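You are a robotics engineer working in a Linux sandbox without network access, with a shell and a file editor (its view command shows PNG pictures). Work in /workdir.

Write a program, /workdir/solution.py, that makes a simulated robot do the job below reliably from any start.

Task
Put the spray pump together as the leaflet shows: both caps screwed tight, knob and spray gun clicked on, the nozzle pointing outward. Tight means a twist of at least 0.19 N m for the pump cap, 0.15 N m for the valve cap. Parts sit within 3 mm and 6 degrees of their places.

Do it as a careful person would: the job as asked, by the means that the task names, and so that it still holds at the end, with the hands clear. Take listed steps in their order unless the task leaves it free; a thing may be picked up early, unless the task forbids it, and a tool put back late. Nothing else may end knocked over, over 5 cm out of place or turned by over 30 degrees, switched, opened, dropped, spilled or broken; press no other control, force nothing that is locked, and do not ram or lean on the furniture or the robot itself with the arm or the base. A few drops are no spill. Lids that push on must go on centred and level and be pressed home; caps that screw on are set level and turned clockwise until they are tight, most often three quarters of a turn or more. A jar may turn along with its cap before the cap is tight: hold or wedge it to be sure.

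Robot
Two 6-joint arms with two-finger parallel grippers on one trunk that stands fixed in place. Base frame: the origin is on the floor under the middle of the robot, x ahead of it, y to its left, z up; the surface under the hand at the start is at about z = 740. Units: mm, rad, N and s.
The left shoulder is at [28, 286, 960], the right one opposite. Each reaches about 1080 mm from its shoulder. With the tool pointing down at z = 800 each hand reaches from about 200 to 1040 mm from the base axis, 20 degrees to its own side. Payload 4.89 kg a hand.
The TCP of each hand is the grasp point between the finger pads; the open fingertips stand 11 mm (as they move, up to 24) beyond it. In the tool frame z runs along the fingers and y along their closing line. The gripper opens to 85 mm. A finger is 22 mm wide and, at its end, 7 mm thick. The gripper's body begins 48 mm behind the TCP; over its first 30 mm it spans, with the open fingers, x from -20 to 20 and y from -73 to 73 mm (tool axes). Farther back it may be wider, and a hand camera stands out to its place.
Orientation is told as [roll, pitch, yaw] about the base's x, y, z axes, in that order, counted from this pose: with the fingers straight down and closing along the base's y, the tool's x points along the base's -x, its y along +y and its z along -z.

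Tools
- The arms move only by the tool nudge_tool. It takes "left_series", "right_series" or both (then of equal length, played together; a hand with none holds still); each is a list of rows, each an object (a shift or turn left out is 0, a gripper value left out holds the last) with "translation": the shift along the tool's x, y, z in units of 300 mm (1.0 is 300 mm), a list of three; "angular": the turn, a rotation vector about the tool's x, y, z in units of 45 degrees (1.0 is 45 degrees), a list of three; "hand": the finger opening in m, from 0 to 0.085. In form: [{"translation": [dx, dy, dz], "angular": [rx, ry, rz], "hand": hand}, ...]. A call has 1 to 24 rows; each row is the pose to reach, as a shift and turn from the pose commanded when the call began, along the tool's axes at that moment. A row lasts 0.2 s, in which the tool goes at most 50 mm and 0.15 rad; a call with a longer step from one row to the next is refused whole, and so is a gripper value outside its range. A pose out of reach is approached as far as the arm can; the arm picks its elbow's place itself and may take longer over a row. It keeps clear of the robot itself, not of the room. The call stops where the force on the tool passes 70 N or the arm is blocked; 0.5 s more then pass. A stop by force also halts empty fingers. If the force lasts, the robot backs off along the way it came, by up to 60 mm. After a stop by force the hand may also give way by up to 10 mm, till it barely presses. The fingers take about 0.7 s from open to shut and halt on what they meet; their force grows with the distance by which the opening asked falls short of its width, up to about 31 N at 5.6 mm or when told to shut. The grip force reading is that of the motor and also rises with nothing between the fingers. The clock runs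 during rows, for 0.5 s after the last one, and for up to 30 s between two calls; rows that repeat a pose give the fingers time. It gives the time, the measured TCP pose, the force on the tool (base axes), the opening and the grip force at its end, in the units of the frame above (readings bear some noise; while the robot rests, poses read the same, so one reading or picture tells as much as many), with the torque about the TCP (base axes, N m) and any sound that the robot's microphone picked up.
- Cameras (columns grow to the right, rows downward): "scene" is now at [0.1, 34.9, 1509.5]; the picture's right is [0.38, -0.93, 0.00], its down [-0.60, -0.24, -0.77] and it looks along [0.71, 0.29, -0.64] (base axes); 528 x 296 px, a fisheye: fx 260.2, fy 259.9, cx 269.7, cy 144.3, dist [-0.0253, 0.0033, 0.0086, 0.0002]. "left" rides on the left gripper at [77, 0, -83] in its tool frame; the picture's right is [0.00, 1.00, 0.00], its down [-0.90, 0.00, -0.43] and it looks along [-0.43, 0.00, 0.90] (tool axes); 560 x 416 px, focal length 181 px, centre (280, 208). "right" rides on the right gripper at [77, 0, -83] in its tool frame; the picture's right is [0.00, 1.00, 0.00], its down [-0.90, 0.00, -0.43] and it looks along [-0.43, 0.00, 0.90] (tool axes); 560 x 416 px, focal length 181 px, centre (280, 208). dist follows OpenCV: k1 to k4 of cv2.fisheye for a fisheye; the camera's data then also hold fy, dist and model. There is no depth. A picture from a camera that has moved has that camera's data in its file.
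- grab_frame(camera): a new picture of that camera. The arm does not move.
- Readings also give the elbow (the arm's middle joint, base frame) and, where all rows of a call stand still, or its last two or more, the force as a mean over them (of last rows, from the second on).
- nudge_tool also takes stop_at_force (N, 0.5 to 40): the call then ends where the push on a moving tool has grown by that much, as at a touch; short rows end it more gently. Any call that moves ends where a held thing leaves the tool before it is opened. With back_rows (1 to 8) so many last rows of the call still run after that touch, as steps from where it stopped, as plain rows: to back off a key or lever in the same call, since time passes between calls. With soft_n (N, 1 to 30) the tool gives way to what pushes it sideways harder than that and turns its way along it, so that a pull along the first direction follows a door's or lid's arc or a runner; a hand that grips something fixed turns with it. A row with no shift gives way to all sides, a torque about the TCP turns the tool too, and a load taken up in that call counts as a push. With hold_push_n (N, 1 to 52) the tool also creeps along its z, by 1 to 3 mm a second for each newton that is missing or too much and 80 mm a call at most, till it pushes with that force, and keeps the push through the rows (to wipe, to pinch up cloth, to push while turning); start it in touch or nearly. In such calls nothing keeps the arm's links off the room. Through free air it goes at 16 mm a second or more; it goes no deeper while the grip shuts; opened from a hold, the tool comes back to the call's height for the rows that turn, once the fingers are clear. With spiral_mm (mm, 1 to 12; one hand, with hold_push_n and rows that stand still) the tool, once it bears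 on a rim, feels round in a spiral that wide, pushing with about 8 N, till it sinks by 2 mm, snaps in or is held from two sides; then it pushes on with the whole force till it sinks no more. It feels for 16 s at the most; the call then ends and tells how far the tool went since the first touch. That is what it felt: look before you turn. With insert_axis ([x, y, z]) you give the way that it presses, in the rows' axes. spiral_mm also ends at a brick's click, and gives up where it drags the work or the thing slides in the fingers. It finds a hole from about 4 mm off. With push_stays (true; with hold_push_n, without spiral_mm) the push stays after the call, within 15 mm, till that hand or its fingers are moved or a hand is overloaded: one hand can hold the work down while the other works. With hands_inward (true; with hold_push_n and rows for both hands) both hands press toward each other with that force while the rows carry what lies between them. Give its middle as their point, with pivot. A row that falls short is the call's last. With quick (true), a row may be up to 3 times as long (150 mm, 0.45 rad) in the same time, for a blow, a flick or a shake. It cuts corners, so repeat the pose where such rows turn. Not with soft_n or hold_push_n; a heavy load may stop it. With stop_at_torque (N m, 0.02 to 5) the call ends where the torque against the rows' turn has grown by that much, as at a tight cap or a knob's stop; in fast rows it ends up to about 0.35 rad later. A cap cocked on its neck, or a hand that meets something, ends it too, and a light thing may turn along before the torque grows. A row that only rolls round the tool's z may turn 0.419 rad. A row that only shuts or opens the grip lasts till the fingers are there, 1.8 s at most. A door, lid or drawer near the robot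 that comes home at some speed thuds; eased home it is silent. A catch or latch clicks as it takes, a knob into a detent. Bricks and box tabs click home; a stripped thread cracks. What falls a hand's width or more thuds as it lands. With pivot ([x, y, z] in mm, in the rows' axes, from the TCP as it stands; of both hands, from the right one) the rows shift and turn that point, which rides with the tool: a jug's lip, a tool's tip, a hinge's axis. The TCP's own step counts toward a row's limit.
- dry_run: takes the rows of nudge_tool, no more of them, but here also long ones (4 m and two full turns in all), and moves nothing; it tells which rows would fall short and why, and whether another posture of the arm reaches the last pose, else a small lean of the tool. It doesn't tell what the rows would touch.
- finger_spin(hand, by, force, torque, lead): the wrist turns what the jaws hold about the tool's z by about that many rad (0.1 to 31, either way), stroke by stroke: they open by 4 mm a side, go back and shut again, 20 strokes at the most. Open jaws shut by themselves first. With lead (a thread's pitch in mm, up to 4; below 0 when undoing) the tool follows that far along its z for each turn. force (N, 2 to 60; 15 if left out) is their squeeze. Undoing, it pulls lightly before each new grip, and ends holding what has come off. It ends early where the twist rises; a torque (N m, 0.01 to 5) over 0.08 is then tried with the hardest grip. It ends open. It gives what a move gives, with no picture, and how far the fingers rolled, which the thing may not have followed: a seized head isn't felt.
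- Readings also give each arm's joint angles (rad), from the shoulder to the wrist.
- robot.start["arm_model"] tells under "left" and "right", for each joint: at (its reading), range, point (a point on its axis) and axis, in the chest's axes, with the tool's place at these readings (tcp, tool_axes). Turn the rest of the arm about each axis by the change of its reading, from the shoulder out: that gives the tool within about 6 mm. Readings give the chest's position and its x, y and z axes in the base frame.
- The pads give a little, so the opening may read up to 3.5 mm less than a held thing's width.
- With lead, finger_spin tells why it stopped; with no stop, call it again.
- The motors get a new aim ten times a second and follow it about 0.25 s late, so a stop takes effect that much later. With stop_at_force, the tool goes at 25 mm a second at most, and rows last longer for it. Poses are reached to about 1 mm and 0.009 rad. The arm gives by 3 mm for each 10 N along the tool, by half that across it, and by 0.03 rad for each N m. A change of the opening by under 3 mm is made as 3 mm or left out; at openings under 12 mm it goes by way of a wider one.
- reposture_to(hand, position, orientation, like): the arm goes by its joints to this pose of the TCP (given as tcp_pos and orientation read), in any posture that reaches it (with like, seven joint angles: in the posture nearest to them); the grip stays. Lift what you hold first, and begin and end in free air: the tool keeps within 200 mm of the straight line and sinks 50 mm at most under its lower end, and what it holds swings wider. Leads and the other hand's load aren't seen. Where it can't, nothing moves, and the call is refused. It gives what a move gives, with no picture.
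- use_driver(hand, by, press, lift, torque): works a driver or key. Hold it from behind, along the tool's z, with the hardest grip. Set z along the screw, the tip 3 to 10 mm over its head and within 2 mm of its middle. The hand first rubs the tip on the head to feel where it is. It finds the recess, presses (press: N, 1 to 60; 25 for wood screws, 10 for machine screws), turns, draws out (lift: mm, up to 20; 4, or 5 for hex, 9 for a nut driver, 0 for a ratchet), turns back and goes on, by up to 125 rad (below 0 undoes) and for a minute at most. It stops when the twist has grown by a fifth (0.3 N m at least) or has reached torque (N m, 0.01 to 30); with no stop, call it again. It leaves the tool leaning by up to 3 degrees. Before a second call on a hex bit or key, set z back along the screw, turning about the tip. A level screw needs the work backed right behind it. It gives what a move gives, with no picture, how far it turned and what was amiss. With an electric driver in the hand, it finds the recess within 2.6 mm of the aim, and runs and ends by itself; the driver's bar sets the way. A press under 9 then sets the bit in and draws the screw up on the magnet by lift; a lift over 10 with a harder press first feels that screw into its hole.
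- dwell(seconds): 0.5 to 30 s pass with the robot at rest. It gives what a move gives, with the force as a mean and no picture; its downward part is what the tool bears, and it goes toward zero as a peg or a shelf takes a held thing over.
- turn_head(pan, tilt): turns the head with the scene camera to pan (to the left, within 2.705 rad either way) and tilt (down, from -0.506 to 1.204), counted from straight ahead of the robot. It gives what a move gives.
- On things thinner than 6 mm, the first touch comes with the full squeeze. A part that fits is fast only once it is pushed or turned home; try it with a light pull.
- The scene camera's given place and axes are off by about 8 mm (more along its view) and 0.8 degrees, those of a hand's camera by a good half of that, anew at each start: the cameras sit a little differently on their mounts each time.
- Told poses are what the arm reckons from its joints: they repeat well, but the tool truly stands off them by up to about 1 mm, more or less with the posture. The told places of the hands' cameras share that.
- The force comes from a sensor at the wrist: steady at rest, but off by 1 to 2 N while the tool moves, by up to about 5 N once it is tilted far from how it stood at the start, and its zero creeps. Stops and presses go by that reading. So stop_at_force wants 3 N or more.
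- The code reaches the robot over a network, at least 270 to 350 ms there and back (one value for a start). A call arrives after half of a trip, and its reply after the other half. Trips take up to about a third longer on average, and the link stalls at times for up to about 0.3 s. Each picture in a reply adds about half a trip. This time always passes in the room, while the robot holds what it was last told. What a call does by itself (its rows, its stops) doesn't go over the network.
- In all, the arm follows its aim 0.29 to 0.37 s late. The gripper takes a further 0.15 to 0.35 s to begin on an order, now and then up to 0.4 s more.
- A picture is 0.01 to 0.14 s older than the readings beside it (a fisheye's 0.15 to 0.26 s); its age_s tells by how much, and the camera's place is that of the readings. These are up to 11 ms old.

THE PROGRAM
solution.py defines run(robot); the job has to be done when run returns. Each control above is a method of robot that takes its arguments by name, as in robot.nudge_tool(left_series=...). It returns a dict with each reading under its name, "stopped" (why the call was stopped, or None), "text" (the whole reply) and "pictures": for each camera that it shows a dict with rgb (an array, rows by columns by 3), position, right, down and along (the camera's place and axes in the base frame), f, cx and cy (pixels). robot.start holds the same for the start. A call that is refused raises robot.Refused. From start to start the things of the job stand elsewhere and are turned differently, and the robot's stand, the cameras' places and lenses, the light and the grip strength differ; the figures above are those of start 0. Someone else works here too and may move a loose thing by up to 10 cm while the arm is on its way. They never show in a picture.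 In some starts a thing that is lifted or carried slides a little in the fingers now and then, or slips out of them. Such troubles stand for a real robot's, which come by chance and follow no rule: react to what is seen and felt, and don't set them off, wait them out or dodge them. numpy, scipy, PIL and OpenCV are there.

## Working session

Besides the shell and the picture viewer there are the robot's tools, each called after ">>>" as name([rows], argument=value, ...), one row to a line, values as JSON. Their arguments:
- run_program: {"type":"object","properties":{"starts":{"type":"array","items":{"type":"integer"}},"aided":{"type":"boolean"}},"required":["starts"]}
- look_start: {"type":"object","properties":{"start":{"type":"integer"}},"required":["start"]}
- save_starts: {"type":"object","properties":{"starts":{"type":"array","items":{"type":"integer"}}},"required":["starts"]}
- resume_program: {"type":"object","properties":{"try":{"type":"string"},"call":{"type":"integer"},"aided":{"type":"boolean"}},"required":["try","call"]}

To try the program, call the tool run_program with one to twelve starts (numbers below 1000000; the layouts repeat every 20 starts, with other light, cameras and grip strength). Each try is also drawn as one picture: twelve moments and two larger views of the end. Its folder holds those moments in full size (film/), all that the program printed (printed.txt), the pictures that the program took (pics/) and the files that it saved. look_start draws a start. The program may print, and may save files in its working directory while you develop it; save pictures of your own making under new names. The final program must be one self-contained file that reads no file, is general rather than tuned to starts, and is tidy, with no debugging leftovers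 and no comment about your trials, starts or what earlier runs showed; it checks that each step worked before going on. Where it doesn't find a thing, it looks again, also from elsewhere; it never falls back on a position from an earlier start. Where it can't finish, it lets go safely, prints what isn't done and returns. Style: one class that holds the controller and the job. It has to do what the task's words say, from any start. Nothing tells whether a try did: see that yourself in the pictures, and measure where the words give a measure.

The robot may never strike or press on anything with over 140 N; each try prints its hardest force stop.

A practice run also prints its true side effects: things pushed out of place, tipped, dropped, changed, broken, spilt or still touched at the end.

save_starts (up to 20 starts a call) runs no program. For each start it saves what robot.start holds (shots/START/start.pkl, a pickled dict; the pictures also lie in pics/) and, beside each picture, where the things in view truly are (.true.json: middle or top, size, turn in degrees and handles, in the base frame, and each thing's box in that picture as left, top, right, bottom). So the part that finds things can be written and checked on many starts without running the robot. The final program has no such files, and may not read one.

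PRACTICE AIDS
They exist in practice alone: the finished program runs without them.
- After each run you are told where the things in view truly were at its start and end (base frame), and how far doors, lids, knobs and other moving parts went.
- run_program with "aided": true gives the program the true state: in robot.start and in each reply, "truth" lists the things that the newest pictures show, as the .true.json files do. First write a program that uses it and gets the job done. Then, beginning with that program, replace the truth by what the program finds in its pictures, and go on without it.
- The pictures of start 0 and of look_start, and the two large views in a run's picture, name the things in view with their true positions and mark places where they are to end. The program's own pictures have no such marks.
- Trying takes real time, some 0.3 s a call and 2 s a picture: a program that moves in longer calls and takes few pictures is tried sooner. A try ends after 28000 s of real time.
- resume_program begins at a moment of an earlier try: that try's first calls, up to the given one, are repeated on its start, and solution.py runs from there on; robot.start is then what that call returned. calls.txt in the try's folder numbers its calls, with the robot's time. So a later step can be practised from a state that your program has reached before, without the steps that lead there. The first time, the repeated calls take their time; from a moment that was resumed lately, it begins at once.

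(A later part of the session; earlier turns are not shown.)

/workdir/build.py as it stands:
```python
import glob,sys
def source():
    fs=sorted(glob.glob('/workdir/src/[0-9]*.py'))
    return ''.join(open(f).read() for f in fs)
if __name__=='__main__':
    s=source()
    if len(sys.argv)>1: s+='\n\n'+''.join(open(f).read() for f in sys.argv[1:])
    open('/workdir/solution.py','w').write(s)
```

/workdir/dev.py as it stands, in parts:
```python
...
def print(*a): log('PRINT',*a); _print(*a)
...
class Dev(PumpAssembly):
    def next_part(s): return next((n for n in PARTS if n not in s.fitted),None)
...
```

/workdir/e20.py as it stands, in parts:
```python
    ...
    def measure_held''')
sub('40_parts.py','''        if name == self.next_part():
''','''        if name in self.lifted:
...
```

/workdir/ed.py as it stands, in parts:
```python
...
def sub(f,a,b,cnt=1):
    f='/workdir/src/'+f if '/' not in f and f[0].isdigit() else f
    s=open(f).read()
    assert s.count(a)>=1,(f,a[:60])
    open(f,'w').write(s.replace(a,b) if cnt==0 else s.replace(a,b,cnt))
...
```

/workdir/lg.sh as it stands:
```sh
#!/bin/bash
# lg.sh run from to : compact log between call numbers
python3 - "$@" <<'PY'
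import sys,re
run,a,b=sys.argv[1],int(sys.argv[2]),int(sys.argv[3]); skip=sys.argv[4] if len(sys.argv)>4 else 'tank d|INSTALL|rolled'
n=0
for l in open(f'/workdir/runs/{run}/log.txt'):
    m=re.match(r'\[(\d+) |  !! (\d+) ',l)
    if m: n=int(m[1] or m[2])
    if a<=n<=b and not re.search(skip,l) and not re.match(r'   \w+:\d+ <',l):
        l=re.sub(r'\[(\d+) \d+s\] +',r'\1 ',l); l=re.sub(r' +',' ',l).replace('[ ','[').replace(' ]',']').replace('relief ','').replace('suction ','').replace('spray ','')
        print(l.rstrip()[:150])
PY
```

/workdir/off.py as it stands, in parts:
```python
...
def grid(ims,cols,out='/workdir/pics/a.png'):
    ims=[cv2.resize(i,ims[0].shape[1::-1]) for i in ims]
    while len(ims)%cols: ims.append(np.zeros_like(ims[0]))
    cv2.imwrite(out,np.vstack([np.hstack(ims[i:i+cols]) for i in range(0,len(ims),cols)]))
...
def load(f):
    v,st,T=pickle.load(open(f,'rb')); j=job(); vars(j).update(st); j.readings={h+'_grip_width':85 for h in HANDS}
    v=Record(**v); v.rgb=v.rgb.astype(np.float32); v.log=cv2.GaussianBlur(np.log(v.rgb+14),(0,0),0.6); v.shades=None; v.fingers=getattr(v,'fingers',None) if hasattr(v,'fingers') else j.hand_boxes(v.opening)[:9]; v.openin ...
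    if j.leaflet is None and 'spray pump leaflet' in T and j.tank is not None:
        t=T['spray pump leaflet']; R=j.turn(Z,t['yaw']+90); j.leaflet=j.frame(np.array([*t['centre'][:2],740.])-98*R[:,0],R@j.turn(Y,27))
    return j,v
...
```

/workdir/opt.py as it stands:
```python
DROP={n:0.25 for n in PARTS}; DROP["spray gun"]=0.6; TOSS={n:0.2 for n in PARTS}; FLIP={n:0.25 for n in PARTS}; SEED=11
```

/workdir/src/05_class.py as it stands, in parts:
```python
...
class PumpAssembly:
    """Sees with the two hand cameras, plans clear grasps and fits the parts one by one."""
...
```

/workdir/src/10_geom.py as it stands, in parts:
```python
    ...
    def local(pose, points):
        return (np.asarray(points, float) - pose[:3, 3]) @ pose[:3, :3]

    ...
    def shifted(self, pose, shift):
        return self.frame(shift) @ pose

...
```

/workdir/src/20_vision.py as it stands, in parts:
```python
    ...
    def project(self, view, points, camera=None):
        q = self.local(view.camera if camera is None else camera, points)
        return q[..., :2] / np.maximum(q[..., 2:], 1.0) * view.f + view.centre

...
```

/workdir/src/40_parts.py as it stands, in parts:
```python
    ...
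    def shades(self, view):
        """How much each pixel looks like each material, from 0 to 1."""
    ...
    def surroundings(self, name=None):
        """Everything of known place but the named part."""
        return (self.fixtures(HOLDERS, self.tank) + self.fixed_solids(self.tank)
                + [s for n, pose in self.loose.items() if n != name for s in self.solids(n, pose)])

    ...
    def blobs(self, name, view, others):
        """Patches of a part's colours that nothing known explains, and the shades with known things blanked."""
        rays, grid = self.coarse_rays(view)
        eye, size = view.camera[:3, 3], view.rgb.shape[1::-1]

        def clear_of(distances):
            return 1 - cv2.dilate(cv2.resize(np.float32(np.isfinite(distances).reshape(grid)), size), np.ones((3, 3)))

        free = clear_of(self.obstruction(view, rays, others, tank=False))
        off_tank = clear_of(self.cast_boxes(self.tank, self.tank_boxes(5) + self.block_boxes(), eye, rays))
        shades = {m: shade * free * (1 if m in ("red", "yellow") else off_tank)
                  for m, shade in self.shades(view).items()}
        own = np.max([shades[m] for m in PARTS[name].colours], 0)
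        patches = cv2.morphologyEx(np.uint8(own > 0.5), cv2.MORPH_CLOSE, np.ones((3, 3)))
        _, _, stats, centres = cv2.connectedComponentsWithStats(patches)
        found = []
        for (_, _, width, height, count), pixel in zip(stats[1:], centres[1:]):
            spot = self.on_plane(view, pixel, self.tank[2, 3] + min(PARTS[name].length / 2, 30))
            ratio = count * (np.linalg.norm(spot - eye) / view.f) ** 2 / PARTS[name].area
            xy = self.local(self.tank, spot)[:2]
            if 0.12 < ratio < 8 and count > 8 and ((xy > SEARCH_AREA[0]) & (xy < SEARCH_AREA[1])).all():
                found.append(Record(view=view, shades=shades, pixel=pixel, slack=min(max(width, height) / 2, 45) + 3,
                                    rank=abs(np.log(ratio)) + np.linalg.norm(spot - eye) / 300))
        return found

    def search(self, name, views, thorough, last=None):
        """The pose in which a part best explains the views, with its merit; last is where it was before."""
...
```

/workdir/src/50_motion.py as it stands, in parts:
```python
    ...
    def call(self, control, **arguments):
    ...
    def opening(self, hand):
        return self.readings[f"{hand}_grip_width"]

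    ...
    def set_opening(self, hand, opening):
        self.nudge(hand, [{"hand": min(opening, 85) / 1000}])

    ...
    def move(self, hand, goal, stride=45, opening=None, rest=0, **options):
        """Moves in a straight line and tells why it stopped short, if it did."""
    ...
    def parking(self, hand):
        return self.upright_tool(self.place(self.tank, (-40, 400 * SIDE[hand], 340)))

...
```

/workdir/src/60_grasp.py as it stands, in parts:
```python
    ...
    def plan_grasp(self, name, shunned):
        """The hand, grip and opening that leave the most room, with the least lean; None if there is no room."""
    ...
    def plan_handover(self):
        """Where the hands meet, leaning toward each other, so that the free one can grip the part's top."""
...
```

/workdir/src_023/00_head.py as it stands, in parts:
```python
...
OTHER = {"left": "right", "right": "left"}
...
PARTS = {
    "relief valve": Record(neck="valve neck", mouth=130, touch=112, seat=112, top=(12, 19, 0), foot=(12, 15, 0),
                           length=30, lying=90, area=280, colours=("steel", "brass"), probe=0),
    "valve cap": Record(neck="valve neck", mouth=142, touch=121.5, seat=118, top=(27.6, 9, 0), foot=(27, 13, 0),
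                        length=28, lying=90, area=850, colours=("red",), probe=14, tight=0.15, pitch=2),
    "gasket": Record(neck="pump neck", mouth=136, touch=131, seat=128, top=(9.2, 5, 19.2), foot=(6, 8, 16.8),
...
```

View /workdir/pics/a.png

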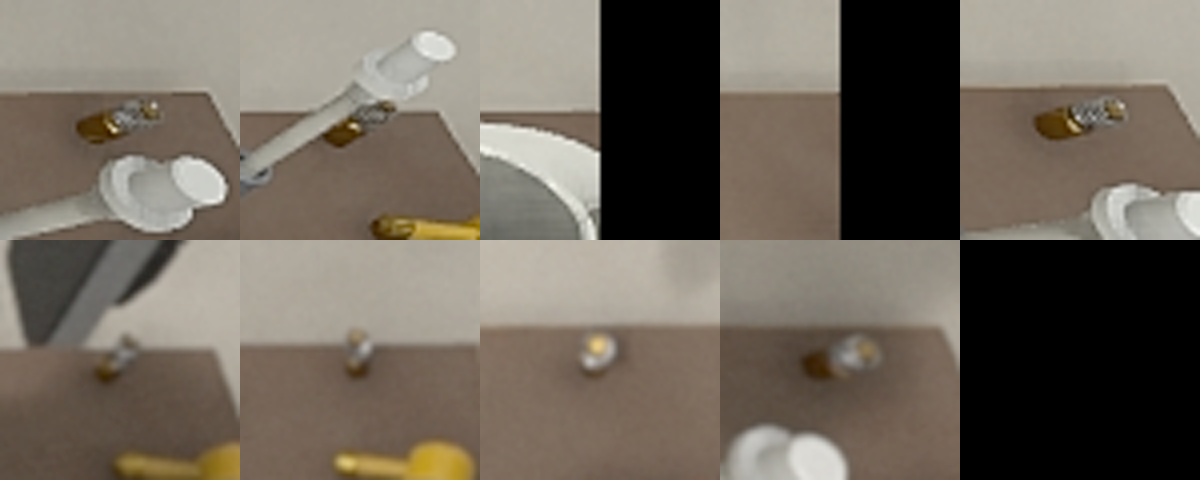

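```bash
cd /workdir && cat > e21.py <<'EOF'
from ed import *
sub('40_parts.py','''        _, _, stats, centres = cv2.connectedComponentsWithStats(patches)
        found = []
        for (_, _, width, height, count), pixel in zip(stats[1:], centres[1:]):
''','''        _, labels, stats, centres = cv2.connectedComponentsWithStats(patches)
        rarest = np.min([np.bincount(labels.ravel(), shades[m].ravel()) for m in PARTS[name].colours], 0)
        found = []
        for (_, _, width, height, count), pixel, amount in zip(stats[1:], centres[1:], rarest[1:]):
''')
sub('40_parts.py','''                found.append(Record(view=view, shades=shades, pixel=pixel, slack=min(max(width, height) / 2, 45) + 3,
                                    rank=abs(np.log(ratio)) + np.linalg.norm(spot - eye) / 300))
''','''                rank = abs(np.log(ratio)) + np.linalg.norm(spot - eye) / 300 + max(1.5 - 12 * amount / count, 0)
                found.append(Record(view=view, shades=shades, pixel=pixel, rank=rank,
                                    slack=min(max(width, height) / 2, 45) + 3))
''')
EOF
cat > t28.py <<'EOF'
from off import *
from multiprocessing import Pool
def one(d):
    L=[load(f) for f in sorted(glob.glob(d+'/00[3-5]*_look_from.pkl'))[:8]]
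    if len(L)<8 or not L[0][1].T: return
    views=[v for _,v in L]; st=sorted(glob.glob(d+'/00[5-9]*_pick.pkl'))
    if not st: return
    j,_=load(st[0]); n='relief valve'; others=j.surroundings(n); T=views[-1].T
    if n not in T: return
    B=sorted((b for v in views for b in j.blobs(n,v,others)),key=lambda b:b.rank)
    return d[5:],[k for k,b in enumerate(B) if np.linalg.norm(b.pixel-j.project(b.view,T[n]['centre']))<12][:4]
if __name__=='__main__':
    for r in Pool(2).map(one,sorted(glob.glob('runs/016_*')+glob.glob('runs/02[45]_*'))):
        if r: print(*r,end='; ')
    print()
EOF
python3 t28.py; python3 e21.py; python3 t28.py
```

```text
016_start21 [0, 1, 2, 16]; 016_start22 [0, 2, 6, 23]; 016_start24 [1, 2, 20, 22]; 016_start25 [1, 2, 4, 17]; 016_start28 [1, 2, 4, 8]; 016_start29 [0, 2, 10, 27]; 024_start200 [0, 1, 3, 11]; 024_start201 [0, 1, 2, 14]; 024_start202 [0, 9, 18, 53]; 024_start203 [1, 5, 23, 71]; 024_start205 [0, 2, 5, 14]; 024_start207 [0, 2, 7, 35]; 024_start209 [1, 2, 13, 34]; 024_start212 [0, 4, 18, 24]; 024_start214 [1, 3, 14, 18]; 024_start216 [0, 1, 12, 48]; 024_start218 [0, 16, 17, 68]; 024_start219 [0, 1, 3, 6]; 025_start200 [0, 1, 2, 12]; 025_start207 [0, 1, 8, 43]; 025_start224 [0, 1, 6, 33]; 025_start226 [8, 15, 32, 46]; 025_start228 [1, 2, 15, 26]; 025_start230 [0, 1, 13, 20]; 025_start231 [0, 1, 10, 63]; 025_start233 [1, 2, 11, 25]; 025_start235 [1, 3, 16, 29]; 025_start237 [0, 1, 10, 16]; 
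016_start21 [0, 1, 2, 3]; 016_start22 [0, 1, 2, 3]; 016_start24 [0, 1, 2, 4]; 016_start25 [0, 1, 2, 4]; 016_start28 [0, 1, 2, 3]; 016_start29 [0, 1, 3, 4]; 024_start200 [0, 1, 2, 3]; 024_start201 [0, 1, 2, 4]; 024_start202 [0, 1, 4, 6]; 024_start203 [0, 1, 5, 23]; 024_start205 [0, 1, 2, 7]; 024_start207 [0, 1, 2, 3]; 024_start209 [0, 1, 2, 5]; 024_start212 [0, 1, 2, 3]; 024_start214 [0, 1, 4, 5]; 024_start216 [0, 1, 3, 4]; 024_start218 [0, 3, 4, 16]; 024_start219 [0, 1, 2, 3]; 025_start200 [0, 1, 2, 4]; 025_start207 [0, 1, 2, 3]; 025_start224 [0, 1, 2, 4]; 025_start226 [0, 2, 4, 6]; 025_start228 [0, 1, 2, 3]; 025_start230 [0, 1, 2, 8]; 025_start231 [0, 1, 3, 6]; 025_start233 [0, 1, 2, 4]; 025_start235 [1, 3, 4, 5]; 025_start237 [0, 1, 3, 4]; 
```

```bash
cd /workdir && cat > t29.py <<'EOF'
from off import *
from multiprocessing import Pool
import re
old=open('src_023/50_motion.py').read(); src=re.search(r'    def arm\(.*?(?=\n    def )',old,re.S)[0]
ns=dict(globals()); exec('class O:\n'+src,ns); oldarm=ns['O'].arm; newarm=PumpAssembly.arm
def one(f):
    out=[]
    for A in (oldarm,newarm):
        PumpAssembly.arm=A
        j,v=load(f); j.park=lambda h:None; j.tool[OTHER[v.hand]]=j.parking(OTHER[v.hand])
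        try:
            if 'offer' in f:
                j.readings[v.hand+'_grip_width']=j.held.width; n=j.held.name; out.append(round(j.plan_handover().cost,1))
            else:
                n=j.next_part(); p=j.plan_grasp(n,[]); out.append(p and round(p.cost,1))
        except RuntimeError as e: out.append(str(e))
    return f[5:23],n,out
if __name__=='__main__':
    fs=sorted(glob.glob('runs/02[345]_*/*_offer.pkl'))+sorted(glob.glob('runs/02[45]_*/*_pick.pkl'))[::3]
    R=Pool(2).map(one,fs); print(len(R))
    for r in R:
        a,b=r[2]
        if a!=b and not (isinstance(a,float) and isinstance(b,float) and abs(a-b)<1.5): print(r)
EOF
time python3 t29.py
```

```text
417
real	3m0.260s
user	5m17.898s
sys	0m6.875s
```

```bash
cd /workdir && echo 'DROP={n:0.25 for n in PARTS}; DROP["spray gun"]=0.6; TOSS={n:0.2 for n in PARTS}; TOSS["relief valve"]=0.5; FLIP={n:0.25 for n in PARTS}; SEED=11' > opt.py && python3 build.py dev.py opt.py && python3 lint.py x; rm -rf src_029; cp -r src src_029
```

```text
unused: set()
```

>>> run_program(starts=[224,226,230,231,243,244,250,258], aided=true)

```text
start 224: the program ran to its end; ended at 1103 s after 444 calls; force stops 0; side effects: none; picture: runs/029_start224/film.png
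truly, at the start (base frame, mm): neck gasket middle [546.0, 415.0, 758.0], turned -10.0 degrees; pump barrel middle [351.0, 347.0, 806.0], turned 99.0 degrees; pump piston middle [545.0, 360.0, 819.0], turned -90.0 degrees; suction tube middle [545.0, -130.0, 820.0], turned -90.0 degrees; relief valve middle [377.0, -160.0, 767.0], turned 122.0 degrees; pump cap middle [382.0, 437.0, 772.0], turned -10.0 degrees; pump knob middle [384.0, -218.0, 769.0], turned 95.0 degrees; spray gun middle [447.0, -269.0, 764.0], turned -105.0 degrees; valve cap middle [617.0, -241.0, 766.0], turned -73.0 degrees; pump tank middle [485.0, 70.0, 820.0], turned -90.0 degrees; spray pump leaflet middle [798.0, 142.0, 873.0], turned -95.0 degrees; spray pump board middle [465.0, 70.0, 776.0], turned -90.0 degrees
truly, at the end (base frame, mm): pump piston middle [485.0, 69.0, 867.0], turned -142.0 degrees; pump cap middle [485.0, 69.0, 888.0], turned -67.0 degrees; pump knob middle [485.0, 69.0, 938.0], turned -130.0 degrees; spray gun middle [481.0, -15.0, 899.0], turned -93.0 degrees; valve cap middle [488.0, 135.0, 884.0], turned -59.0 degrees
relief valve: tossed
piston: it slipped out of the fingers
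knob: it slipped out of the fingers
The spray pump is put together.

start 226: the program ran to its end; ended at 1221 s after 495 calls; force stops 0; side effects: none; picture: runs/029_start226/film.png
truly, at the start (base frame, mm): neck gasket middle [469.0, 275.0, 758.0], turned 117.0 degrees; pump barrel middle [508.0, 80.0, 806.0], turned 70.0 degrees; pump piston middle [695.0, 360.0, 819.0], turned -90.0 degrees; suction tube middle [695.0, -130.0, 820.0], turned -90.0 degrees; relief valve middle [753.0, -250.0, 767.0], turned 120.0 degrees; pump cap middle [472.0, 183.0, 772.0], turned 27.0 degrees; pump knob middle [520.0, -222.0, 769.0], turned -34.0 degrees; spray gun middle [671.0, -267.0, 764.0], turned 74.0 degrees; valve cap middle [494.0, -25.0, 766.0], turned -81.0 degrees; pump tank middle [635.0, 70.0, 820.0], turned -90.0 degrees; spray pump board middle [615.0, 70.0, 776.0], turned -90.0 degrees; spray pump leaflet middle [892.0, 163.0, 873.0], turned -91.0 degrees
truly, at the end (base frame, mm): pump piston middle [635.0, 69.0, 867.0], turned -113.0 degrees; pump cap middle [635.0, 69.0, 888.0], turned 5.0 degrees; pump knob middle [635.0, 69.0, 938.0], turned -16.0 degrees; spray gun middle [631.0, -15.0, 899.0], turned -94.0 degrees; valve cap middle [638.0, 135.0, 884.0], turned -88.0 degrees
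relief valve: tossed
valve cap: it slipped out of the fingers
valve cap: it slipped out of the fingers
barrel: it slipped out of the fingers
spray gun: tossed
spray gun: it slipped out of the fingers
spray gun: it slipped out of the fingers
The spray pump is put together.

start 230: the program ran to its end; ended at 1515 s after 546 calls; force stops 0; side effects: none; picture: runs/029_start230/film.png
truly, at the start (base frame, mm): neck gasket middle [365.0, 81.0, 758.0], turned -109.0 degrees; pump barrel middle [605.0, 99.0, 806.0], turned -42.0 degrees; pump piston middle [545.0, 360.0, 819.0], turned -90.0 degrees; suction tube middle [545.0, -130.0, 820.0], turned -90.0 degrees; relief valve middle [469.0, -293.0, 767.0], turned 22.0 degrees; pump cap middle [351.0, 201.0, 772.0], turned -91.0 degrees; pump knob middle [425.0, -204.0, 769.0], turned 78.0 degrees; spray gun middle [557.0, -265.0, 764.0], turned 95.0 degrees; valve cap middle [600.0, -34.0, 766.0], turned 8.0 degrees; pump tank middle [485.0, 70.0, 820.0], turned -90.0 degrees; spray pump leaflet middle [797.0, -7.0, 873.0], turned -88.0 degrees; spray pump board middle [465.0, 70.0, 776.0], turned -90.0 degrees
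truly, at the end (base frame, mm): pump piston middle [485.0, 70.0, 867.0], turned -128.0 degrees; pump cap middle [485.0, 70.0, 888.0], turned -113.0 degrees; pump knob middle [485.0, 70.0, 938.0], turned 95.0 degrees; spray gun middle [482.0, -14.0, 899.0], turned -91.0 degrees; valve cap middle [488.0, 136.0, 884.0], turned 59.0 degrees
relief valve: tossed
valve cap: it slipped out of the fingers
pump cap: it slipped out of the fingers
suction tube: it slipped out of the fingers
spray gun: tossed
spray gun: tossed
spray gun: it slipped out of the fingers
The spray pump is put together.

start 231: the program ran to its end; ended at 2742 s after 950 calls; force stops 0; side effects: pump tube on the floor; picture: runs/029_start231/film.png
truly, at the start (base frame, mm): neck gasket middle [432.0, 136.0, 758.0], turned 115.0 degrees; pump barrel middle [630.0, 457.0, 806.0], turned -165.0 degrees; pump piston middle [645.0, 360.0, 819.0], turned -90.0 degrees; suction tube middle [645.0, -130.0, 820.0], turned -90.0 degrees; relief valve middle [556.0, -244.0, 767.0], turned 88.0 degrees; pump cap middle [451.0, 310.0, 772.0], turned -86.0 degrees; pump knob middle [587.0, -169.0, 769.0], turned -141.0 degrees; spray gun middle [663.0, -179.0, 764.0], turned 16.0 degrees; valve cap middle [488.0, -27.0, 766.0], turned 134.0 degrees; pump tank middle [585.0, 70.0, 820.0], turned -90.0 degrees; spray pump board middle [565.0, 70.0, 776.0], turned -90.0 degrees; spray pump leaflet middle [900.0, 95.0, 873.0], turned -106.0 degrees
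truly, at the end (base frame, mm): pump piston middle [585.0, 68.0, 867.0], turned -114.0 degrees; pump cap middle [585.0, 69.0, 888.0], turned -117.0 degrees; pump knob middle [585.0, 68.0, 938.0], turned -93.0 degrees; spray gun middle [663.0, -180.0, 764.0], turned 16.0 degrees; valve cap middle [588.0, 135.0, 884.0], turned 89.0 degrees
relief valve: tossed
relief valve: it slipped out of the fingers
relief valve: it is not in its place
relief valve: it was not found
barrel: it slipped out of the fingers
piston: it slipped out of the fingers
suction tube: it slipped out of the fingers
suction tube: it is not in its place
suction tube: the right hand did not get where it was sent
suction tube: it was not found
suction tube: it was not found
suction tube: it was not found
suction tube: it was not found
suction tube: it was not found
Not done: suction tube, spray gun

start 243: the program ran to its end; ended at 1348 s after 514 calls; force stops 0; side effects: none; picture: runs/029_start243/film.png
truly, at the start (base frame, mm): neck gasket middle [512.0, 217.0, 758.0], turned -98.0 degrees; pump barrel middle [729.0, 274.0, 806.0], turned -158.0 degrees; pump piston middle [695.0, 410.0, 819.0], turned -90.0 degrees; suction tube middle [695.0, -80.0, 820.0], turned -90.0 degrees; relief valve middle [592.0, -249.0, 767.0], turned -75.0 degrees; pump cap middle [527.0, 449.0, 772.0], turned 16.0 degrees; pump knob middle [592.0, -116.0, 769.0], turned -88.0 degrees; spray gun middle [680.0, -218.0, 764.0], turned 12.0 degrees; valve cap middle [647.0, -21.0, 766.0], turned -179.0 degrees; pump tank middle [635.0, 120.0, 820.0], turned -90.0 degrees; spray pump board middle [615.0, 120.0, 776.0], turned -90.0 degrees
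truly, at the end (base frame, mm): pump piston middle [635.0, 121.0, 867.0], turned -122.0 degrees; pump cap middle [635.0, 122.0, 888.0], turned 129.0 degrees; pump knob middle [635.0, 121.0, 938.0], turned -62.0 degrees; spray gun middle [633.0, 37.0, 899.0], turned -91.0 degrees; valve cap middle [637.0, 188.0, 884.0], turned 106.0 degrees
relief valve: tossed
relief valve: tossed
pump cap: tossed
knob: it slipped out of the fingers
spray gun: it slipped out of the fingers
The spray pump is put together.

start 244: the program ran to its end; ended at 1811 s after 635 calls; force stops 0; side effects: none; picture: runs/029_start244/film.png
truly, at the start (base frame, mm): neck gasket middle [546.0, 415.0, 758.0], turned -10.0 degrees; pump barrel middle [351.0, 347.0, 806.0], turned 99.0 degrees; pump piston middle [545.0, 360.0, 819.0], turned -90.0 degrees; suction tube middle [545.0, -130.0, 820.0], turned -90.0 degrees; relief valve middle [377.0, -160.0, 767.0], turned 122.0 degrees; pump cap middle [382.0, 437.0, 772.0], turned -10.0 degrees; pump knob middle [384.0, -218.0, 769.0], turned 95.0 degrees; spray gun middle [447.0, -269.0, 764.0], turned -105.0 degrees; valve cap middle [617.0, -241.0, 766.0], turned -73.0 degrees; pump tank middle [485.0, 70.0, 820.0], turned -90.0 degrees; spray pump board middle [465.0, 70.0, 776.0], turned -90.0 degrees; spray pump leaflet middle [798.0, 142.0, 873.0], turned -95.0 degrees
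truly, at the end (base frame, mm): neck gasket middle [365.0, 278.0, 758.0], turned -88.0 degrees; pump barrel middle [486.0, 69.0, 846.0], turned 6.0 degrees; pump piston middle [545.0, 360.0, 819.0], turned -90.0 degrees; suction tube middle [545.0, -130.0, 820.0], turned -90.0 degrees; pump cap middle [382.0, 437.0, 772.0], turned -10.0 degrees; pump knob middle [384.0, -218.0, 769.0], turned 95.0 degrees; spray gun middle [447.0, -269.0, 764.0], turned -105.0 degrees; valve cap middle [484.0, 135.0, 884.0], turned -58.0 degrees
barrel: tossed
barrel: it is not in its place
barrel: it was not found
barrel: it was not found
barrel: it was not found
barrel: it was not found
barrel: it was not found
barrel: it was not found
Not done: barrel, piston, pump cap, knob, suction tube, spray gun

start 250: the program ran to its end; ended at 1459 s after 586 calls; force stops 0; side effects: none; picture: runs/029_start250/film.png
truly, at the start (base frame, mm): neck gasket middle [365.0, 81.0, 758.0], turned -109.0 degrees; pump barrel middle [605.0, 99.0, 806.0], turned -42.0 degrees; pump piston middle [545.0, 360.0, 819.0], turned -90.0 degrees; suction tube middle [545.0, -130.0, 820.0], turned -90.0 degrees; relief valve middle [469.0, -293.0, 767.0], turned 22.0 degrees; pump cap middle [351.0, 201.0, 772.0], turned -90.0 degrees; pump knob middle [425.0, -204.0, 769.0], turned 78.0 degrees; spray gun middle [557.0, -265.0, 764.0], turned 95.0 degrees; valve cap middle [600.0, -34.0, 766.0], turned 8.0 degrees; pump tank middle [485.0, 70.0, 820.0], turned -90.0 degrees; spray pump leaflet middle [797.0, -7.0, 873.0], turned -88.0 degrees; spray pump board middle [465.0, 70.0, 776.0], turned -90.0 degrees
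truly, at the end (base frame, mm): pump piston middle [486.0, 71.0, 867.0], turned -133.0 degrees; pump cap middle [485.0, 71.0, 888.0], turned -113.0 degrees; pump knob middle [486.0, 71.0, 938.0], turned -87.0 degrees; spray gun middle [482.0, -13.0, 899.0], turned -92.0 degrees; valve cap middle [487.0, 137.0, 884.0], turned 89.0 degrees
relief valve: tossed
valve cap: it slipped out of the fingers
valve cap: tossed
valve cap: it slipped out of the fingers
valve cap: it slipped out of the fingers
knob: tossed
suction tube: it slipped out of the fingers
spray gun: it slipped out of the fingers
The spray pump is put together.

start 258: the program ran to its end; ended at 1321 s after 539 calls; force stops 0; side effects: none; picture: runs/029_start258/film.png
truly, at the start (base frame, mm): neck gasket middle [527.0, -22.0, 758.0], turned -2.0 degrees; pump barrel middle [742.0, 96.0, 806.0], turned 164.0 degrees; pump piston middle [695.0, 260.0, 819.0], turned -90.0 degrees; suction tube middle [695.0, -230.0, 820.0], turned -90.0 degrees; relief valve middle [532.0, -361.0, 767.0], turned 120.0 degrees; pump cap middle [575.0, 209.0, 772.0], turned -80.0 degrees; pump knob middle [638.0, -220.0, 769.0], turned -113.0 degrees; spray gun middle [755.0, -296.0, 763.0], turned 1.0 degrees; valve cap middle [716.0, -123.0, 766.0], turned 13.0 degrees; pump tank middle [635.0, -30.0, 820.0], turned -90.0 degrees; spray pump board middle [615.0, -30.0, 776.0], turned -90.0 degrees
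truly, at the end (base frame, mm): pump piston middle [635.0, -31.0, 867.0], turned -123.0 degrees; pump cap middle [635.0, -31.0, 888.0], turned -100.0 degrees; pump knob middle [635.0, -31.0, 938.0], turned -18.0 degrees; spray gun middle [631.0, -115.0, 899.0], turned -94.0 degrees; valve cap middle [638.0, 35.0, 884.0], turned 65.0 degrees
relief valve: it slipped out of the fingers
barrel: tossed
pump cap: tossed
knob: it slipped out of the fingers
knob: it slipped out of the fingers
suction tube: tossed
spray gun: tossed
The spray pump is put together.
```

```bash
cd /workdir; grep -n "INSTALL" runs/029_start244/log.txt | head -8; ./lg.sh 029_start244 110 250 | cut -c1-140 | head -80
```

```text
19:[51 97s] INSTALL relief valve
31:[79 198s] INSTALL valve cap
51:[128 376s] INSTALL gasket
67:[164 464s] INSTALL barrel
87:[234 680s] INSTALL barrel
103:[274 787s] INSTALL barrel
114:[334 931s] INSTALL barrel
125:[394 1100s] INSTALL barrel
111 press 6 {} F [-0.6, 0.6, 3.1]
 !! 113 348.8 the twist at the wrist rose to the torque asked for
118 TIGHT 0.28 valve cap 3
123 touch [-0.3 -0.2 11.3] F [-0.7, 0.6, 1.4]
123 rise -0.7 valve cap
128 inspect valve cap [-2.3 66.6 118.] err [-2.9 0.8 0.3] tilt 0.0/0 [870.0, 898.0] 0.78 0.74
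129 plan gasket left top 0 yaw 45 [-0. 0. 0.] room 13.1 open 25.2
137 take gasket left w 9.2 [0.4 -19.2 29.4] err [0.3 0.3 -0.5] tilt 0.1/2
142 held gasket [-1.6 -0.4 1.3] w 9.2 d [-1.3 -0. -0.4] 1.1 err [0.3 0.4 1.2] tilt 1.3/2
146 feel True foot [0.2 0.5 133.7] F [-1.0, -0.2, -0.7] [885.0, 898.0]
 !! 147 433.5 the left tool went since the first touch: [1.6, 1.6, -0.5]
148 press 9 {'spiral_mm': 3} [2.4 2.4 128.4] F [-1.1, 2.2, 0.4]
149 feel True foot [2.1 1.9 128.3] F [-1.1, 0.4, -0.6] [880.0, 893.0]
154 touch [0.4 -0.2 13.9] F [-0.9, -0.2, 0.0]
154 rise 1.9 gasket
156 press 12 {} F [-1.5, 0.3, 1.9]
159 touch [0.1 0.3 13.8] F [-0.7, 0.5, -0.5]
159 rise 1.8 gasket
164 inspect gasket [0. 0. 128.] err [-54.8 20.4 -45.7] tilt 0.0/3 [925.0, 940.0] 0.31 0.00
164 plan barrel left top 0 yaw 15 [0. -0. 0.] room 25.0 open 56.8
179 search barrel 2 merit 0.83 0.95 0.86 [-144.6 276.2 0.4] err [-0.1 0.3 0.7] tilt 0.0/0 6.7s
179 plan barrel left top 0 yaw -15 [0. -0. 0.] room 25.0 open 56.8
181 search barrel 3 merit 0.83 0.97 0.85 [-144.6 276.2 0.5] err [-0.1 0.3 0.8] tilt 0.0/0 8.8s
183 search barrel 4 merit 0.78 0.91 0.82 [-144.6 276.4 0.6] err [-0.1 0.4 0.9] tilt 0.0/0 10.6s
194 search barrel 2 merit 0.75 0.96 0.87 [-144.5 279.2 0.7] err [0.1 0.2 1.] tilt 0.0/0 5.6s
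194 plan barrel left top 0 yaw 45 [0. -0. 0.] room 25.0 open 56.8
196 search barrel 3 merit 0.75 0.97 0.86 [-144.5 279.1 0.7] err [0.1 0.2 1.] tilt 0.0/0 9.2s
198 search barrel 4 merit 0.72 0.93 0.83 [-144.5 279.2 0.5] err [0.1 0.2 0.8] tilt 0.0/0 10.1s
209 search barrel 2 merit 0.68 0.95 0.89 [-145.3 280.7 0.7] err [0.3 -0.2 1.] tilt 0.0/0 6.4s
209 SHOVE barrel [-168.6 318.1 79.] [0.5 -0.9 0.] 39.1
219 search barrel 2 merit 0.76 0.82 0.81 [-133.6 271. 16.8] err [0.3 0.2 0.2] tilt 85.6/86 6.8s
219 plan barrel left foot 90 yaw -43 [-3. -3.2 0.] room 25.0 open 54
221 search barrel 3 merit 0.79 0.87 0.80 [-133.8 271.1 16.9] err [0.2 0.3 0.3] tilt 85.6/86 9.1s
223 search barrel 4 merit 0.76 0.85 0.76 [-133.7 271.1 16.5] err [0.1 0.4 0.3] tilt 85.2/86 10.1s
227 take barrel left w 34.0 [44.1 0. 12.1] err [-0.8 0.9 0.7] tilt 85.5/86
231 TOSS barrel [-23.1 197.3 116.] tilt 155
PRINT barrel: tossed
238 search barrel 2 merit 0.80 0.97 0.75 [-42.8 231.8 107.9] err [0.2 -0.4 0.2] tilt 180.0/180 7.2s
238 plan barrel left foot 30 yaw 0 [0. 30. -0.] room 21.8 open 54
240 search barrel 3 merit 0.80 0.96 0.75 [-42.8 232. 107.9] err [0.2 -0.3 0.2] tilt 180.0/180 10.3s
246 take barrel left w 34.0 [21.9 0. -22.] err [0.1 0.1 0.3] tilt 179.8/180
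246 handover [-41.9 257.3 181.3] cost 13.2 -25 [3.2 5.6 126.2] giver [-66.5 0. 0.] -93 taker [66.5 -0. 0.] -85 0.7s
249 held barrel [0.5 1. -0.6] w 34.0 d [0.2 -0.1 0.2] 0.4 err [-0.4 -0.7 0.7] tilt 87.0/87
```

```bash
cd /workdir && grep -n "INSTALL suction" runs/029_start231/log.txt | head -5; awk '/INSTALL suction/{f=1} f' runs/029_start231/log.txt | grep -v "tank d" | sed -E 's/ +/ /g' | cut -c1-170 | head -60
```

```text
210:[571 1493s] INSTALL suction tube
219:[583 1538s] INSTALL suction tube
224:[594 1565s] INSTALL suction tube
245:[650 1793s] INSTALL suction tube
256:[709 1964s] INSTALL suction tube
[571 1493s] INSTALL suction tube
[571 1493s] plan suction tube right top 0 yaw 15 [ 0.1 0. -0. ] room 25.0 open 32.8
[573 1497s] search suction tube 3 merit 0.73 0.71 0.75 [ 67. -197.4 -0.1] err [ 0.4 -0.4 0.5] tilt 0.2/0 10.5s
[575 1510s] search suction tube 4 merit 0.76 0.78 0.74 [ 66.8 -196.9 -0.1] err [ 0.3 -0.2 0.5] tilt 0.2/0 12.2s
[579 1528s] take suction tube right w 12.4 [ 0.9 -0. 147.4] err [ 0.9 -0.6 0.5] tilt 0.2/0
[581 1535s] DROP suction tube [ -0.2 -65.7 154.6]
 !! 582 1536.6 heard: thud, thud, thud
 check_held:1029 < move:977 < go:987 < travel:1104 < carry:1551 < carry:1941 < insert:1566 < insert:1964 < install:1786 < install:1986
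PRINT suction tube: it slipped out of the fingers
[583 1538s] INSTALL suction tube
[587 1543s] search suction tube 2 merit 0.69 0.84 0.57 [ 0.5 -65.5 13.9] err [292.7 -57. 826.5] tilt 0.5/87 8.5s
[592 1562s] rise -11.8 suction tube
 check_height:1652 < install:1796 < install:1986
PRINT suction tube: it is not in its place
[594 1565s] INSTALL suction tube
[599 1571s] search suction tube 2 merit 0.51 0.68 0.54 [-230.5 3.7 -10.8] err [ 87.7 -2.6 793.6] tilt 28.4/87 8.2s
[599 1571s] search suction tube 2 merit 0.51 0.68 0.54 [-230.5 3.7 -10.8] err [ 87.7 -2.6 793.6] tilt 28.4/87 8.4s
[600 1591s] plan suction tube left top 0 yaw -44 [19.7 20.4 -0. ] room 25.0 open 32.8
[602 1595s] GONE suction tube err [ 87.7 -2.6 793.6] tilt 28.4/87
[602 1595s] search suction tube 1 merit 0.37 0.48 0.37 [-167.7 91.5 4.1] err [128.1 37.7 752.5] tilt 86.8/87 7.9s
[602 1595s] search suction tube 1 merit 0.37 0.48 0.37 [-167.7 91.5 4.1] err [128.1 37.7 752.5] tilt 86.8/87 8.2s
[602 1595s] REPLAN suction tube 1
[606 1616s] search suction tube 2 merit 0.43 0.39 0.48 [-167.1 -1.7 0. ] err [125.7 13.1 812.6] tilt 1.7/87 10.7s
[606 1616s] search suction tube 2 merit 0.43 0.39 0.48 [-167.1 -1.7 0. ] err [125.7 13.1 812.6] tilt 1.7/87 10.3s
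[623 1662s] search suction tube 10 merit 0.36 0.49 0.33 [-166.5 92.5 5. ] err [130.3 38.6 752.7] tilt 87.4/87 15.0s
[623 1662s] search suction tube 10 merit 0.36 0.49 0.33 [-166.5 92.5 5. ] err [130.3 38.6 752.7] tilt 87.4/87 14.7s
[640 1718s] search suction tube 8 merit 0.47 0.69 0.39 [ 215.8 -151.7 -7.3] err [ 570.9 -168.3 739.3] tilt 88.3/87 14.9s
[640 1718s] search suction tube 8 merit 0.47 0.69 0.39 [ 215.8 -151.7 -7.3] err [ 570.9 -168.3 739.3] tilt 88.3/87 13.8s
[641 1750s] NOROOM suction tube
[641 1750s] SHOVE suction tube [ 308.3 -202.7 14.9] [-0.3 1. 0. ] 13.9
 !! 647 1789.4 right hand out of reach, approached as far as the arm can: row 9 (row 9: joint 3 at its end (1 is at the shoulder); short by 8.0 mm and 0.0 rad)
 !! 648 1790.5 right hand out of reach, approached as far as the arm can: row 1 (row 1: joint 3 at its end (1 is at the shoulder); short by 8.0 mm and 0.017 rad)
 !! 649 1791.7 right hand out of reach, approached as far as the arm can: row 1 (row 1: joint 3 at its end (1 is at the shoulder); short by 6.0 mm and 0.0 rad)
 go:992 < travel:1102 < look_from:883 < recall:1360 < pick:1315 < install:1778 < install:1986
PRINT suction tube: the right hand did not get where it was sent
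[650 1793s] INSTALL suction tube
[654 1799s] search suction tube 2 merit 0.33 0.32 0.35 [ 57.3 -201.6 0. ] err [ 346.9 -194.1 812.6] tilt 1.3/87 12.9s
[654 1799s] search suction tube 2 merit 0.33 0.32 0.35 [ 57.3 -201.6 0. ] err [ 346.9 -194.1 812.6] tilt 1.3/87 12.8s
[671 1850s] search suction tube 10 merit 0.35 0.49 0.33 [-166.5 88.5 4.2] err [130. 34.7 752.6] tilt 86.8/87 14.5s
[671 1850s] search suction tube 10 merit 0.35 0.49 0.33 [-166.5 88.5 4.2] err [130. 34.7 752.6] tilt 86.8/87 14.8s
[688 1905s] search suction tube 8 merit 0.38 0.50 0.37 [-167. 91.6 3.6] err [128.7 37.9 752.8] tilt 86.2/87 13.5s
[688 1905s] search suction tube 8 merit 0.38 0.50 0.37 [-167. 91.6 3.6] err [128.7 37.9 752.8] tilt 86.2/87 12.9s
[709 1964s] search suction tube 10 merit 0.36 0.53 0.32 [-161.9 -99.2 4.2] err [130.8 -17.3 753.3] tilt 86.2/87 11.9s
[709 1964s] search suction tube 10 merit 0.36 0.53 0.32 [-161.9 -99.2 4.2] err [130.8 -17.3 753.3] tilt 86.2/87 11.6s
 recall:1367 < pick:1315 < install:1778 < install:1986
PRINT suction tube: it was not found
[709 1964s] INSTALL suction tube
[714 1996s] search suction tube 2 merit 0.31 0.28 0.35 [ 57.2 -199.5 0. ] err [ 347.1 -192.1 812.6] tilt 1.4/87 9.6s
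[714 1996s] search suction tube 2 merit 0.31 0.28 0.35 [ 57.2 -199.5 0. ] err [ 347.1 -192.1 812.6] tilt 1.4/87 9.3s
[731 2040s] search suction tube 10 merit 0.36 0.51 0.34 [-167.8 89.3 4. ] err [129.6 35.5 753. ] tilt 86.3/87 12.9s
[731 2040s] search suction tube 10 merit 0.36 0.51 0.34 [-167.8 89.3 4. ] err [129.6 35.5 753. ] tilt 86.3/87 12.7s
[748 2092s] search suction tube 8 merit 0.36 0.51 0.34 [-167.6 91.4 3.6] err [128.7 37.7 753. ] tilt 86.0/87 13.4s
[748 2092s] search suction tube 8 merit 0.36 0.51 0.34 [-167.6 91.4 3.6] err [128.7 37.7 753. ] tilt 86.0/87 12.8s
[769 2151s] search suction tube 10 merit 0.36 0.53 0.32 [-161.7 -99.1 4.9] err [131. -17.2 753.4] tilt 86.7/87 12.0s
[769 2151s] search suction tube 10 merit 0.36 0.53 0.32 [-161.7 -99.1 4.9] err [131. -17.2 753.4] tilt 86.7/87 12.0s
 recall:1367 < pick:1315 < install:1778 < install:1986
PRINT suction tube: it was not found
[769 2151s] INSTALL suction tube
[774 2183s] search suction tube 2 merit 0.32 0.29 0.35 [ 57.3 -202.2 0. ] err [ 347. -194.6 812.6] tilt 1.3/87 11.8s
[774 2183s] search suction tube 2 merit 0.32 0.29 0.35 [ 57.3 -202.2 0. ] err [ 347. -194.6 812.6] tilt 1.3/87 11.4s
```

```bash
cd /workdir && python3 - <<'EOF'
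import glob,re,collections,numpy as np
R=collections.defaultdict(list); G=[]
for f in sorted(glob.glob('runs/01[69]_*/log.txt')+glob.glob('runs/02[3459]_*/log.txt')):
    L=open(f).read().split('\n')
    for i,l in enumerate(L):
        m=re.search(r'inspect ([a-z ]+) \[.* (-?[\d.]+) (-?[\d.]+)$',l)
        if m: R[m[1]].append((float(m[3]),float(m[2]),f[5:17]))
        m=re.search(r'rise (-?[\d.]+) gasket',l)
        if m: G.append(float(m[1]))
for n in R:
    print(n,len(R[n]),'colour',sorted(R[n])[:5],'support',sorted(r[1] for r in R[n])[:5])
print(sorted(G))
EOF
cat > v13.py <<'EOF'
from off import *
import sys
ims=[]
for f in sorted(glob.glob('runs/029_start244/01[3-6]*_*.pkl')):
    if 'state' in f: continue
    j,v=load(f); im=v.rgb[...,::-1].astype(np.uint8)[90:416,100:460]; im=cv2.rotate((255*(im/255.)**0.7).astype(np.uint8),cv2.ROTATE_180); cv2.putText(im,f[-18:],(3,14),0,0.5,(0,255,255),1); ims.append(im); print(f,v.T['neck gasket'])
grid(ims[2:8],3)
EOF
python3 v13.py; sed -n 140,165p runs/029_start244/calls.txt
```

```text
relief valve 59 colour [(0.15, 0.63, '019_start103'), (0.18, 0.58, '025_start237'), (0.18, 0.64, '023_start114'), (0.18, 0.73, '025_start233'), (0.19, 0.49, '024_start214')] support [0.43, 0.45, 0.46, 0.46, 0.47]
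valve cap 59 colour [(0.56, 0.73, '025_start237'), (0.58, 0.75, '025_start235'), (0.6, 0.69, '016_start29/'), (0.61, 0.87, '023_start123'), (0.61, 0.91, '025_start233')] support [0.17, 0.44, 0.52, 0.61, 0.62]
gasket 57 colour [(0.0, 0.31, '029_start244'), (0.75, 0.66, '025_start237'), (0.83, 0.89, '019_start101'), (0.85, 0.61, '024_start212'), (0.86, 0.8, '025_start200')] support [0.31, 0.61, 0.63, 0.66, 0.69]
barrel 56 colour [(0.73, 0.68, '016_start29/'), (0.74, 0.74, '019_start107'), (0.74, 0.75, '024_start200'), (0.75, 0.66, '023_start117'), (0.75, 0.81, '023_start123')] support [0.64, 0.66, 0.67, 0.68, 0.68]
piston 56 colour [(0.72, 0.68, '024_start203'), (0.72, 0.87, '023_start127'), (0.73, 0.86, '019_start103'), (0.73, 0.9, '023_start123'), (0.74, 0.66, '019_start108')] support [0.52, 0.58, 0.6, 0.64, 0.66]
pump cap 56 colour [(0.87, 0.81, '019_start107'), (0.88, 0.73, '023_start139'), (0.89, 0.69, '016_start29/'), (0.89, 0.75, '019_start106'), (0.89, 0.82, '024_start201')] support [0.69, 0.7, 0.7, 0.73, 0.73]
knob 56 colour [(0.21, 0.75, '025_start230'), (0.22, 0.74, '016_start25/'), (0.23, 0.66, '024_start207'), (0.24, 0.52, '023_start138'), (0.24, 0.68, '025_start233')] support [0.4, 0.4, 0.41, 0.45, 0.46]
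suction tube 55 colour [(0.14, 0.42, '023_start127'), (0.14, 0.58, '025_start231'), (0.15, 0.49, '019_start102'), (0.16, 0.45, '024_start214'), (0.16, 0.6, '019_start106')] support [0.16, 0.31, 0.36, 0.37, 0.38]
spray gun 61 colour [(-0.16, 0.73, '024_start200'), (-0.15, 0.78, '024_start209'), (-0.14, 0.7, '019_start101'), (-0.14, 0.7, '024_start203'), (-0.12, 0.65, '024_start214')] support [0.59, 0.6, 0.64, 0.65, 0.68]
[-1.2, -1.0, -1.0, -0.9, -0.9, -0.9, -0.8, -0.8, -0.7, -0.7, -0.6, -0.5, -0.5, -0.5, -0.5, -0.4, -0.4, -0.3, -0.3, -0.2, -0.2, -0.1, -0.1, -0.1, -0.1, -0.1, -0.1, 0.0, 0.0, -0.0, 0.0, 0.0, 0.1, 0.1, 0.1, 0.1, 0.2, 0.2, 0.2, 0.2, 0.2, 0.3, 0.3, 0.3, 0.3, 0.4, 0.5, 0.5, 0.5, 0.7, 0.7, 0.7, 0.7, 0.9, 0.9, 0.9, 1.8, 1.9, 10.8]
runs/029_start244/0131_pick.pkl {'name': 'neck gasket', 'centre': [546.0, 415.0, 758.0], 'size': [48.0, 48.0, 12.0], 'yaw': -10.0, 'tilt': 0, 'foot_top_z': [752.0, 764.0]}
runs/029_start244/0133_pick.pkl {'name': 'neck gasket', 'centre': [546.0, 415.0, 758.0], 'size': [48.0, 48.0, 12.0], 'yaw': -10.0, 'tilt': 0, 'foot_top_z': [752.0, 764.0]}
runs/029_start244/0136_pick.pkl {'name': 'neck gasket', 'centre': [546.0, 415.0, 758.0], 'size': [48.0, 48.0, 12.0], 'yaw': -10.0, 'tilt': 0, 'foot_top_z': [752.0, 764.0]}
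runs/029_start244/0142_insert.pkl {'name': 'neck gasket', 'centre': [485.0, 69.0, 916.0], 'size': [48.0, 48.0, 12.0], 'yaw': -81.0, 'tilt': 2, 'foot_top_z': [909.0, 924.0]}
runs/029_start244/0162_inspect.pkl {'name': 'neck gasket', 'centre': [457.0, 18.0, 932.0], 'size': [48.0, 48.0, 12.0], 'yaw': -83.0, 'tilt': 3, 'foot_top_z': [925.0, 940.0]}
runs/029_start244/0164_inspect.pkl {'name': 'neck gasket', 'centre': [540.0, 48.0, 932.0], 'size': [48.0, 48.0, 12.0], 'yaw': 17.0, 'tilt': 3, 'foot_top_z': [925.0, 940.0]}
runs/029_start244/0166_pick.pkl {'name': 'neck gasket', 'centre': [362.0, 306.0, 934.0], 'size': [48.0, 48.0, 12.0], 'yaw': -39.0, 'tilt': 3, 'foot_top_z': [927.0, 942.0]}
runs/029_start244/0168_pick.pkl {'name': 'neck gasket', 'centre': [364.0, 306.0, 873.0], 'size': [48.0, 48.0, 12.0], 'yaw': -39.0, 'tilt': 3, 'foot_top_z': [865.0, 880.0]}
140 405.3 s nudge_tool
141 407.5 s nudge_tool
142 407.9 s grab_frame
143 410.2 s nudge_tool
144 411.9 s nudge_tool
145 413.8 s nudge_tool
146 415.7 s nudge_tool
147 433.5 s nudge_tool
148 434.9 s nudge_tool
149 436.5 s nudge_tool
150 438.5 s nudge_tool
151 440.1 s nudge_tool
152 442.1 s nudge_tool
153 443.9 s nudge_tool
154 446.5 s nudge_tool
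155 448.3 s nudge_tool
156 449.7 s nudge_tool
157 451.1 s nudge_tool
158 452.9 s nudge_tool
159 455.4 s nudge_tool
160 457.2 s nudge_tool
161 459.3 s nudge_tool
162 459.6 s grab_frame
163 463.9 s nudge_tool
164 464.2 s grab_frame
165 467.5 s nudge_tool
```

View /workdir/pics/a.png

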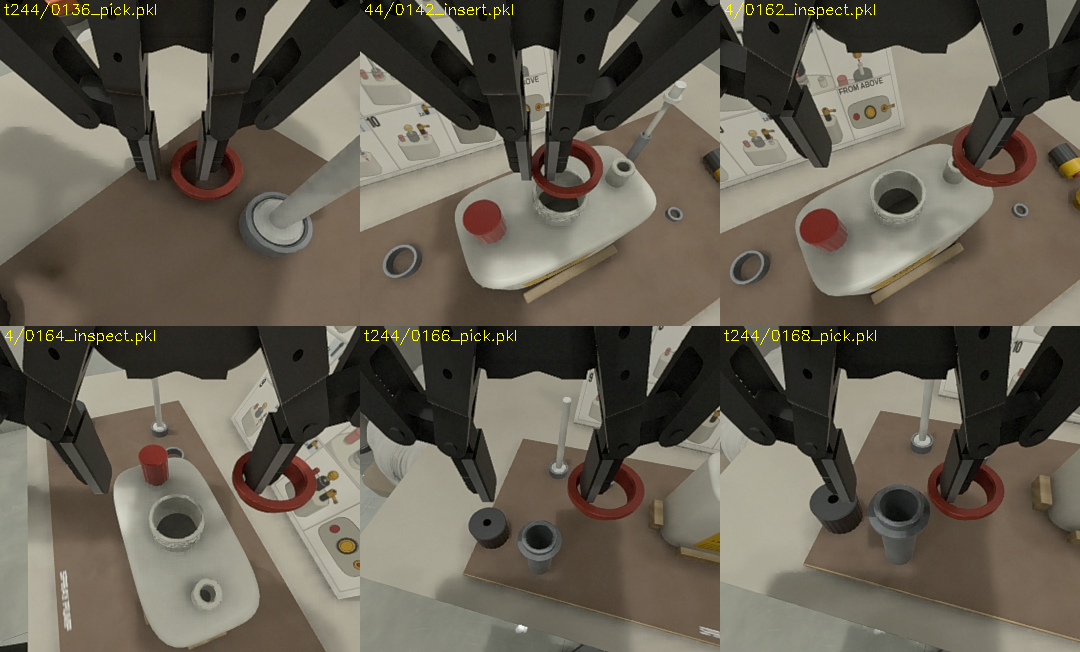

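```bash
cd /workdir && cat > dr3.py <<'EOF'
def run(robot):
    j=PumpAssembly.__new__(PumpAssembly); j.robot=robot; j.readings={}; j.held=None; j.clicked=False; j.knocks=0; j.scenery=lambda:None
    np.set_printoptions(precision=1,suppress=True); h='left'
    def show(tag):
        r=j.call('dwell',seconds=0.5); g=robot.grab_frame(camera=h); T={t['name']:t for t in g['truth']}; t=T['neck gasket']
        print(tag,j.tool[h][:3,3],'w',j.opening(h),'F',r[h+'_mean force'],'gasket',t['centre'],t['tilt'],t['foot_top_z'],'in tool',j.local(j.tool[h],t['centre']),'tank',T['pump tank']['centre'],T['pump tank']['yaw'])
    show('start')
    j.set_opening(h,j.opening(h)+15); show('open')
    y=j.tool[h][:3,1]
    j.move(h,j.shifted(j.tool[h],4*Z),12); show('up4')
    j.move(h,j.shifted(j.tool[h],6*Z),12); show('up10')
    j.move(h,j.shifted(j.tool[h],15*Z),12); show('up25')
EOF
python3 build.py dr3.py
```

```text
(no output)
```

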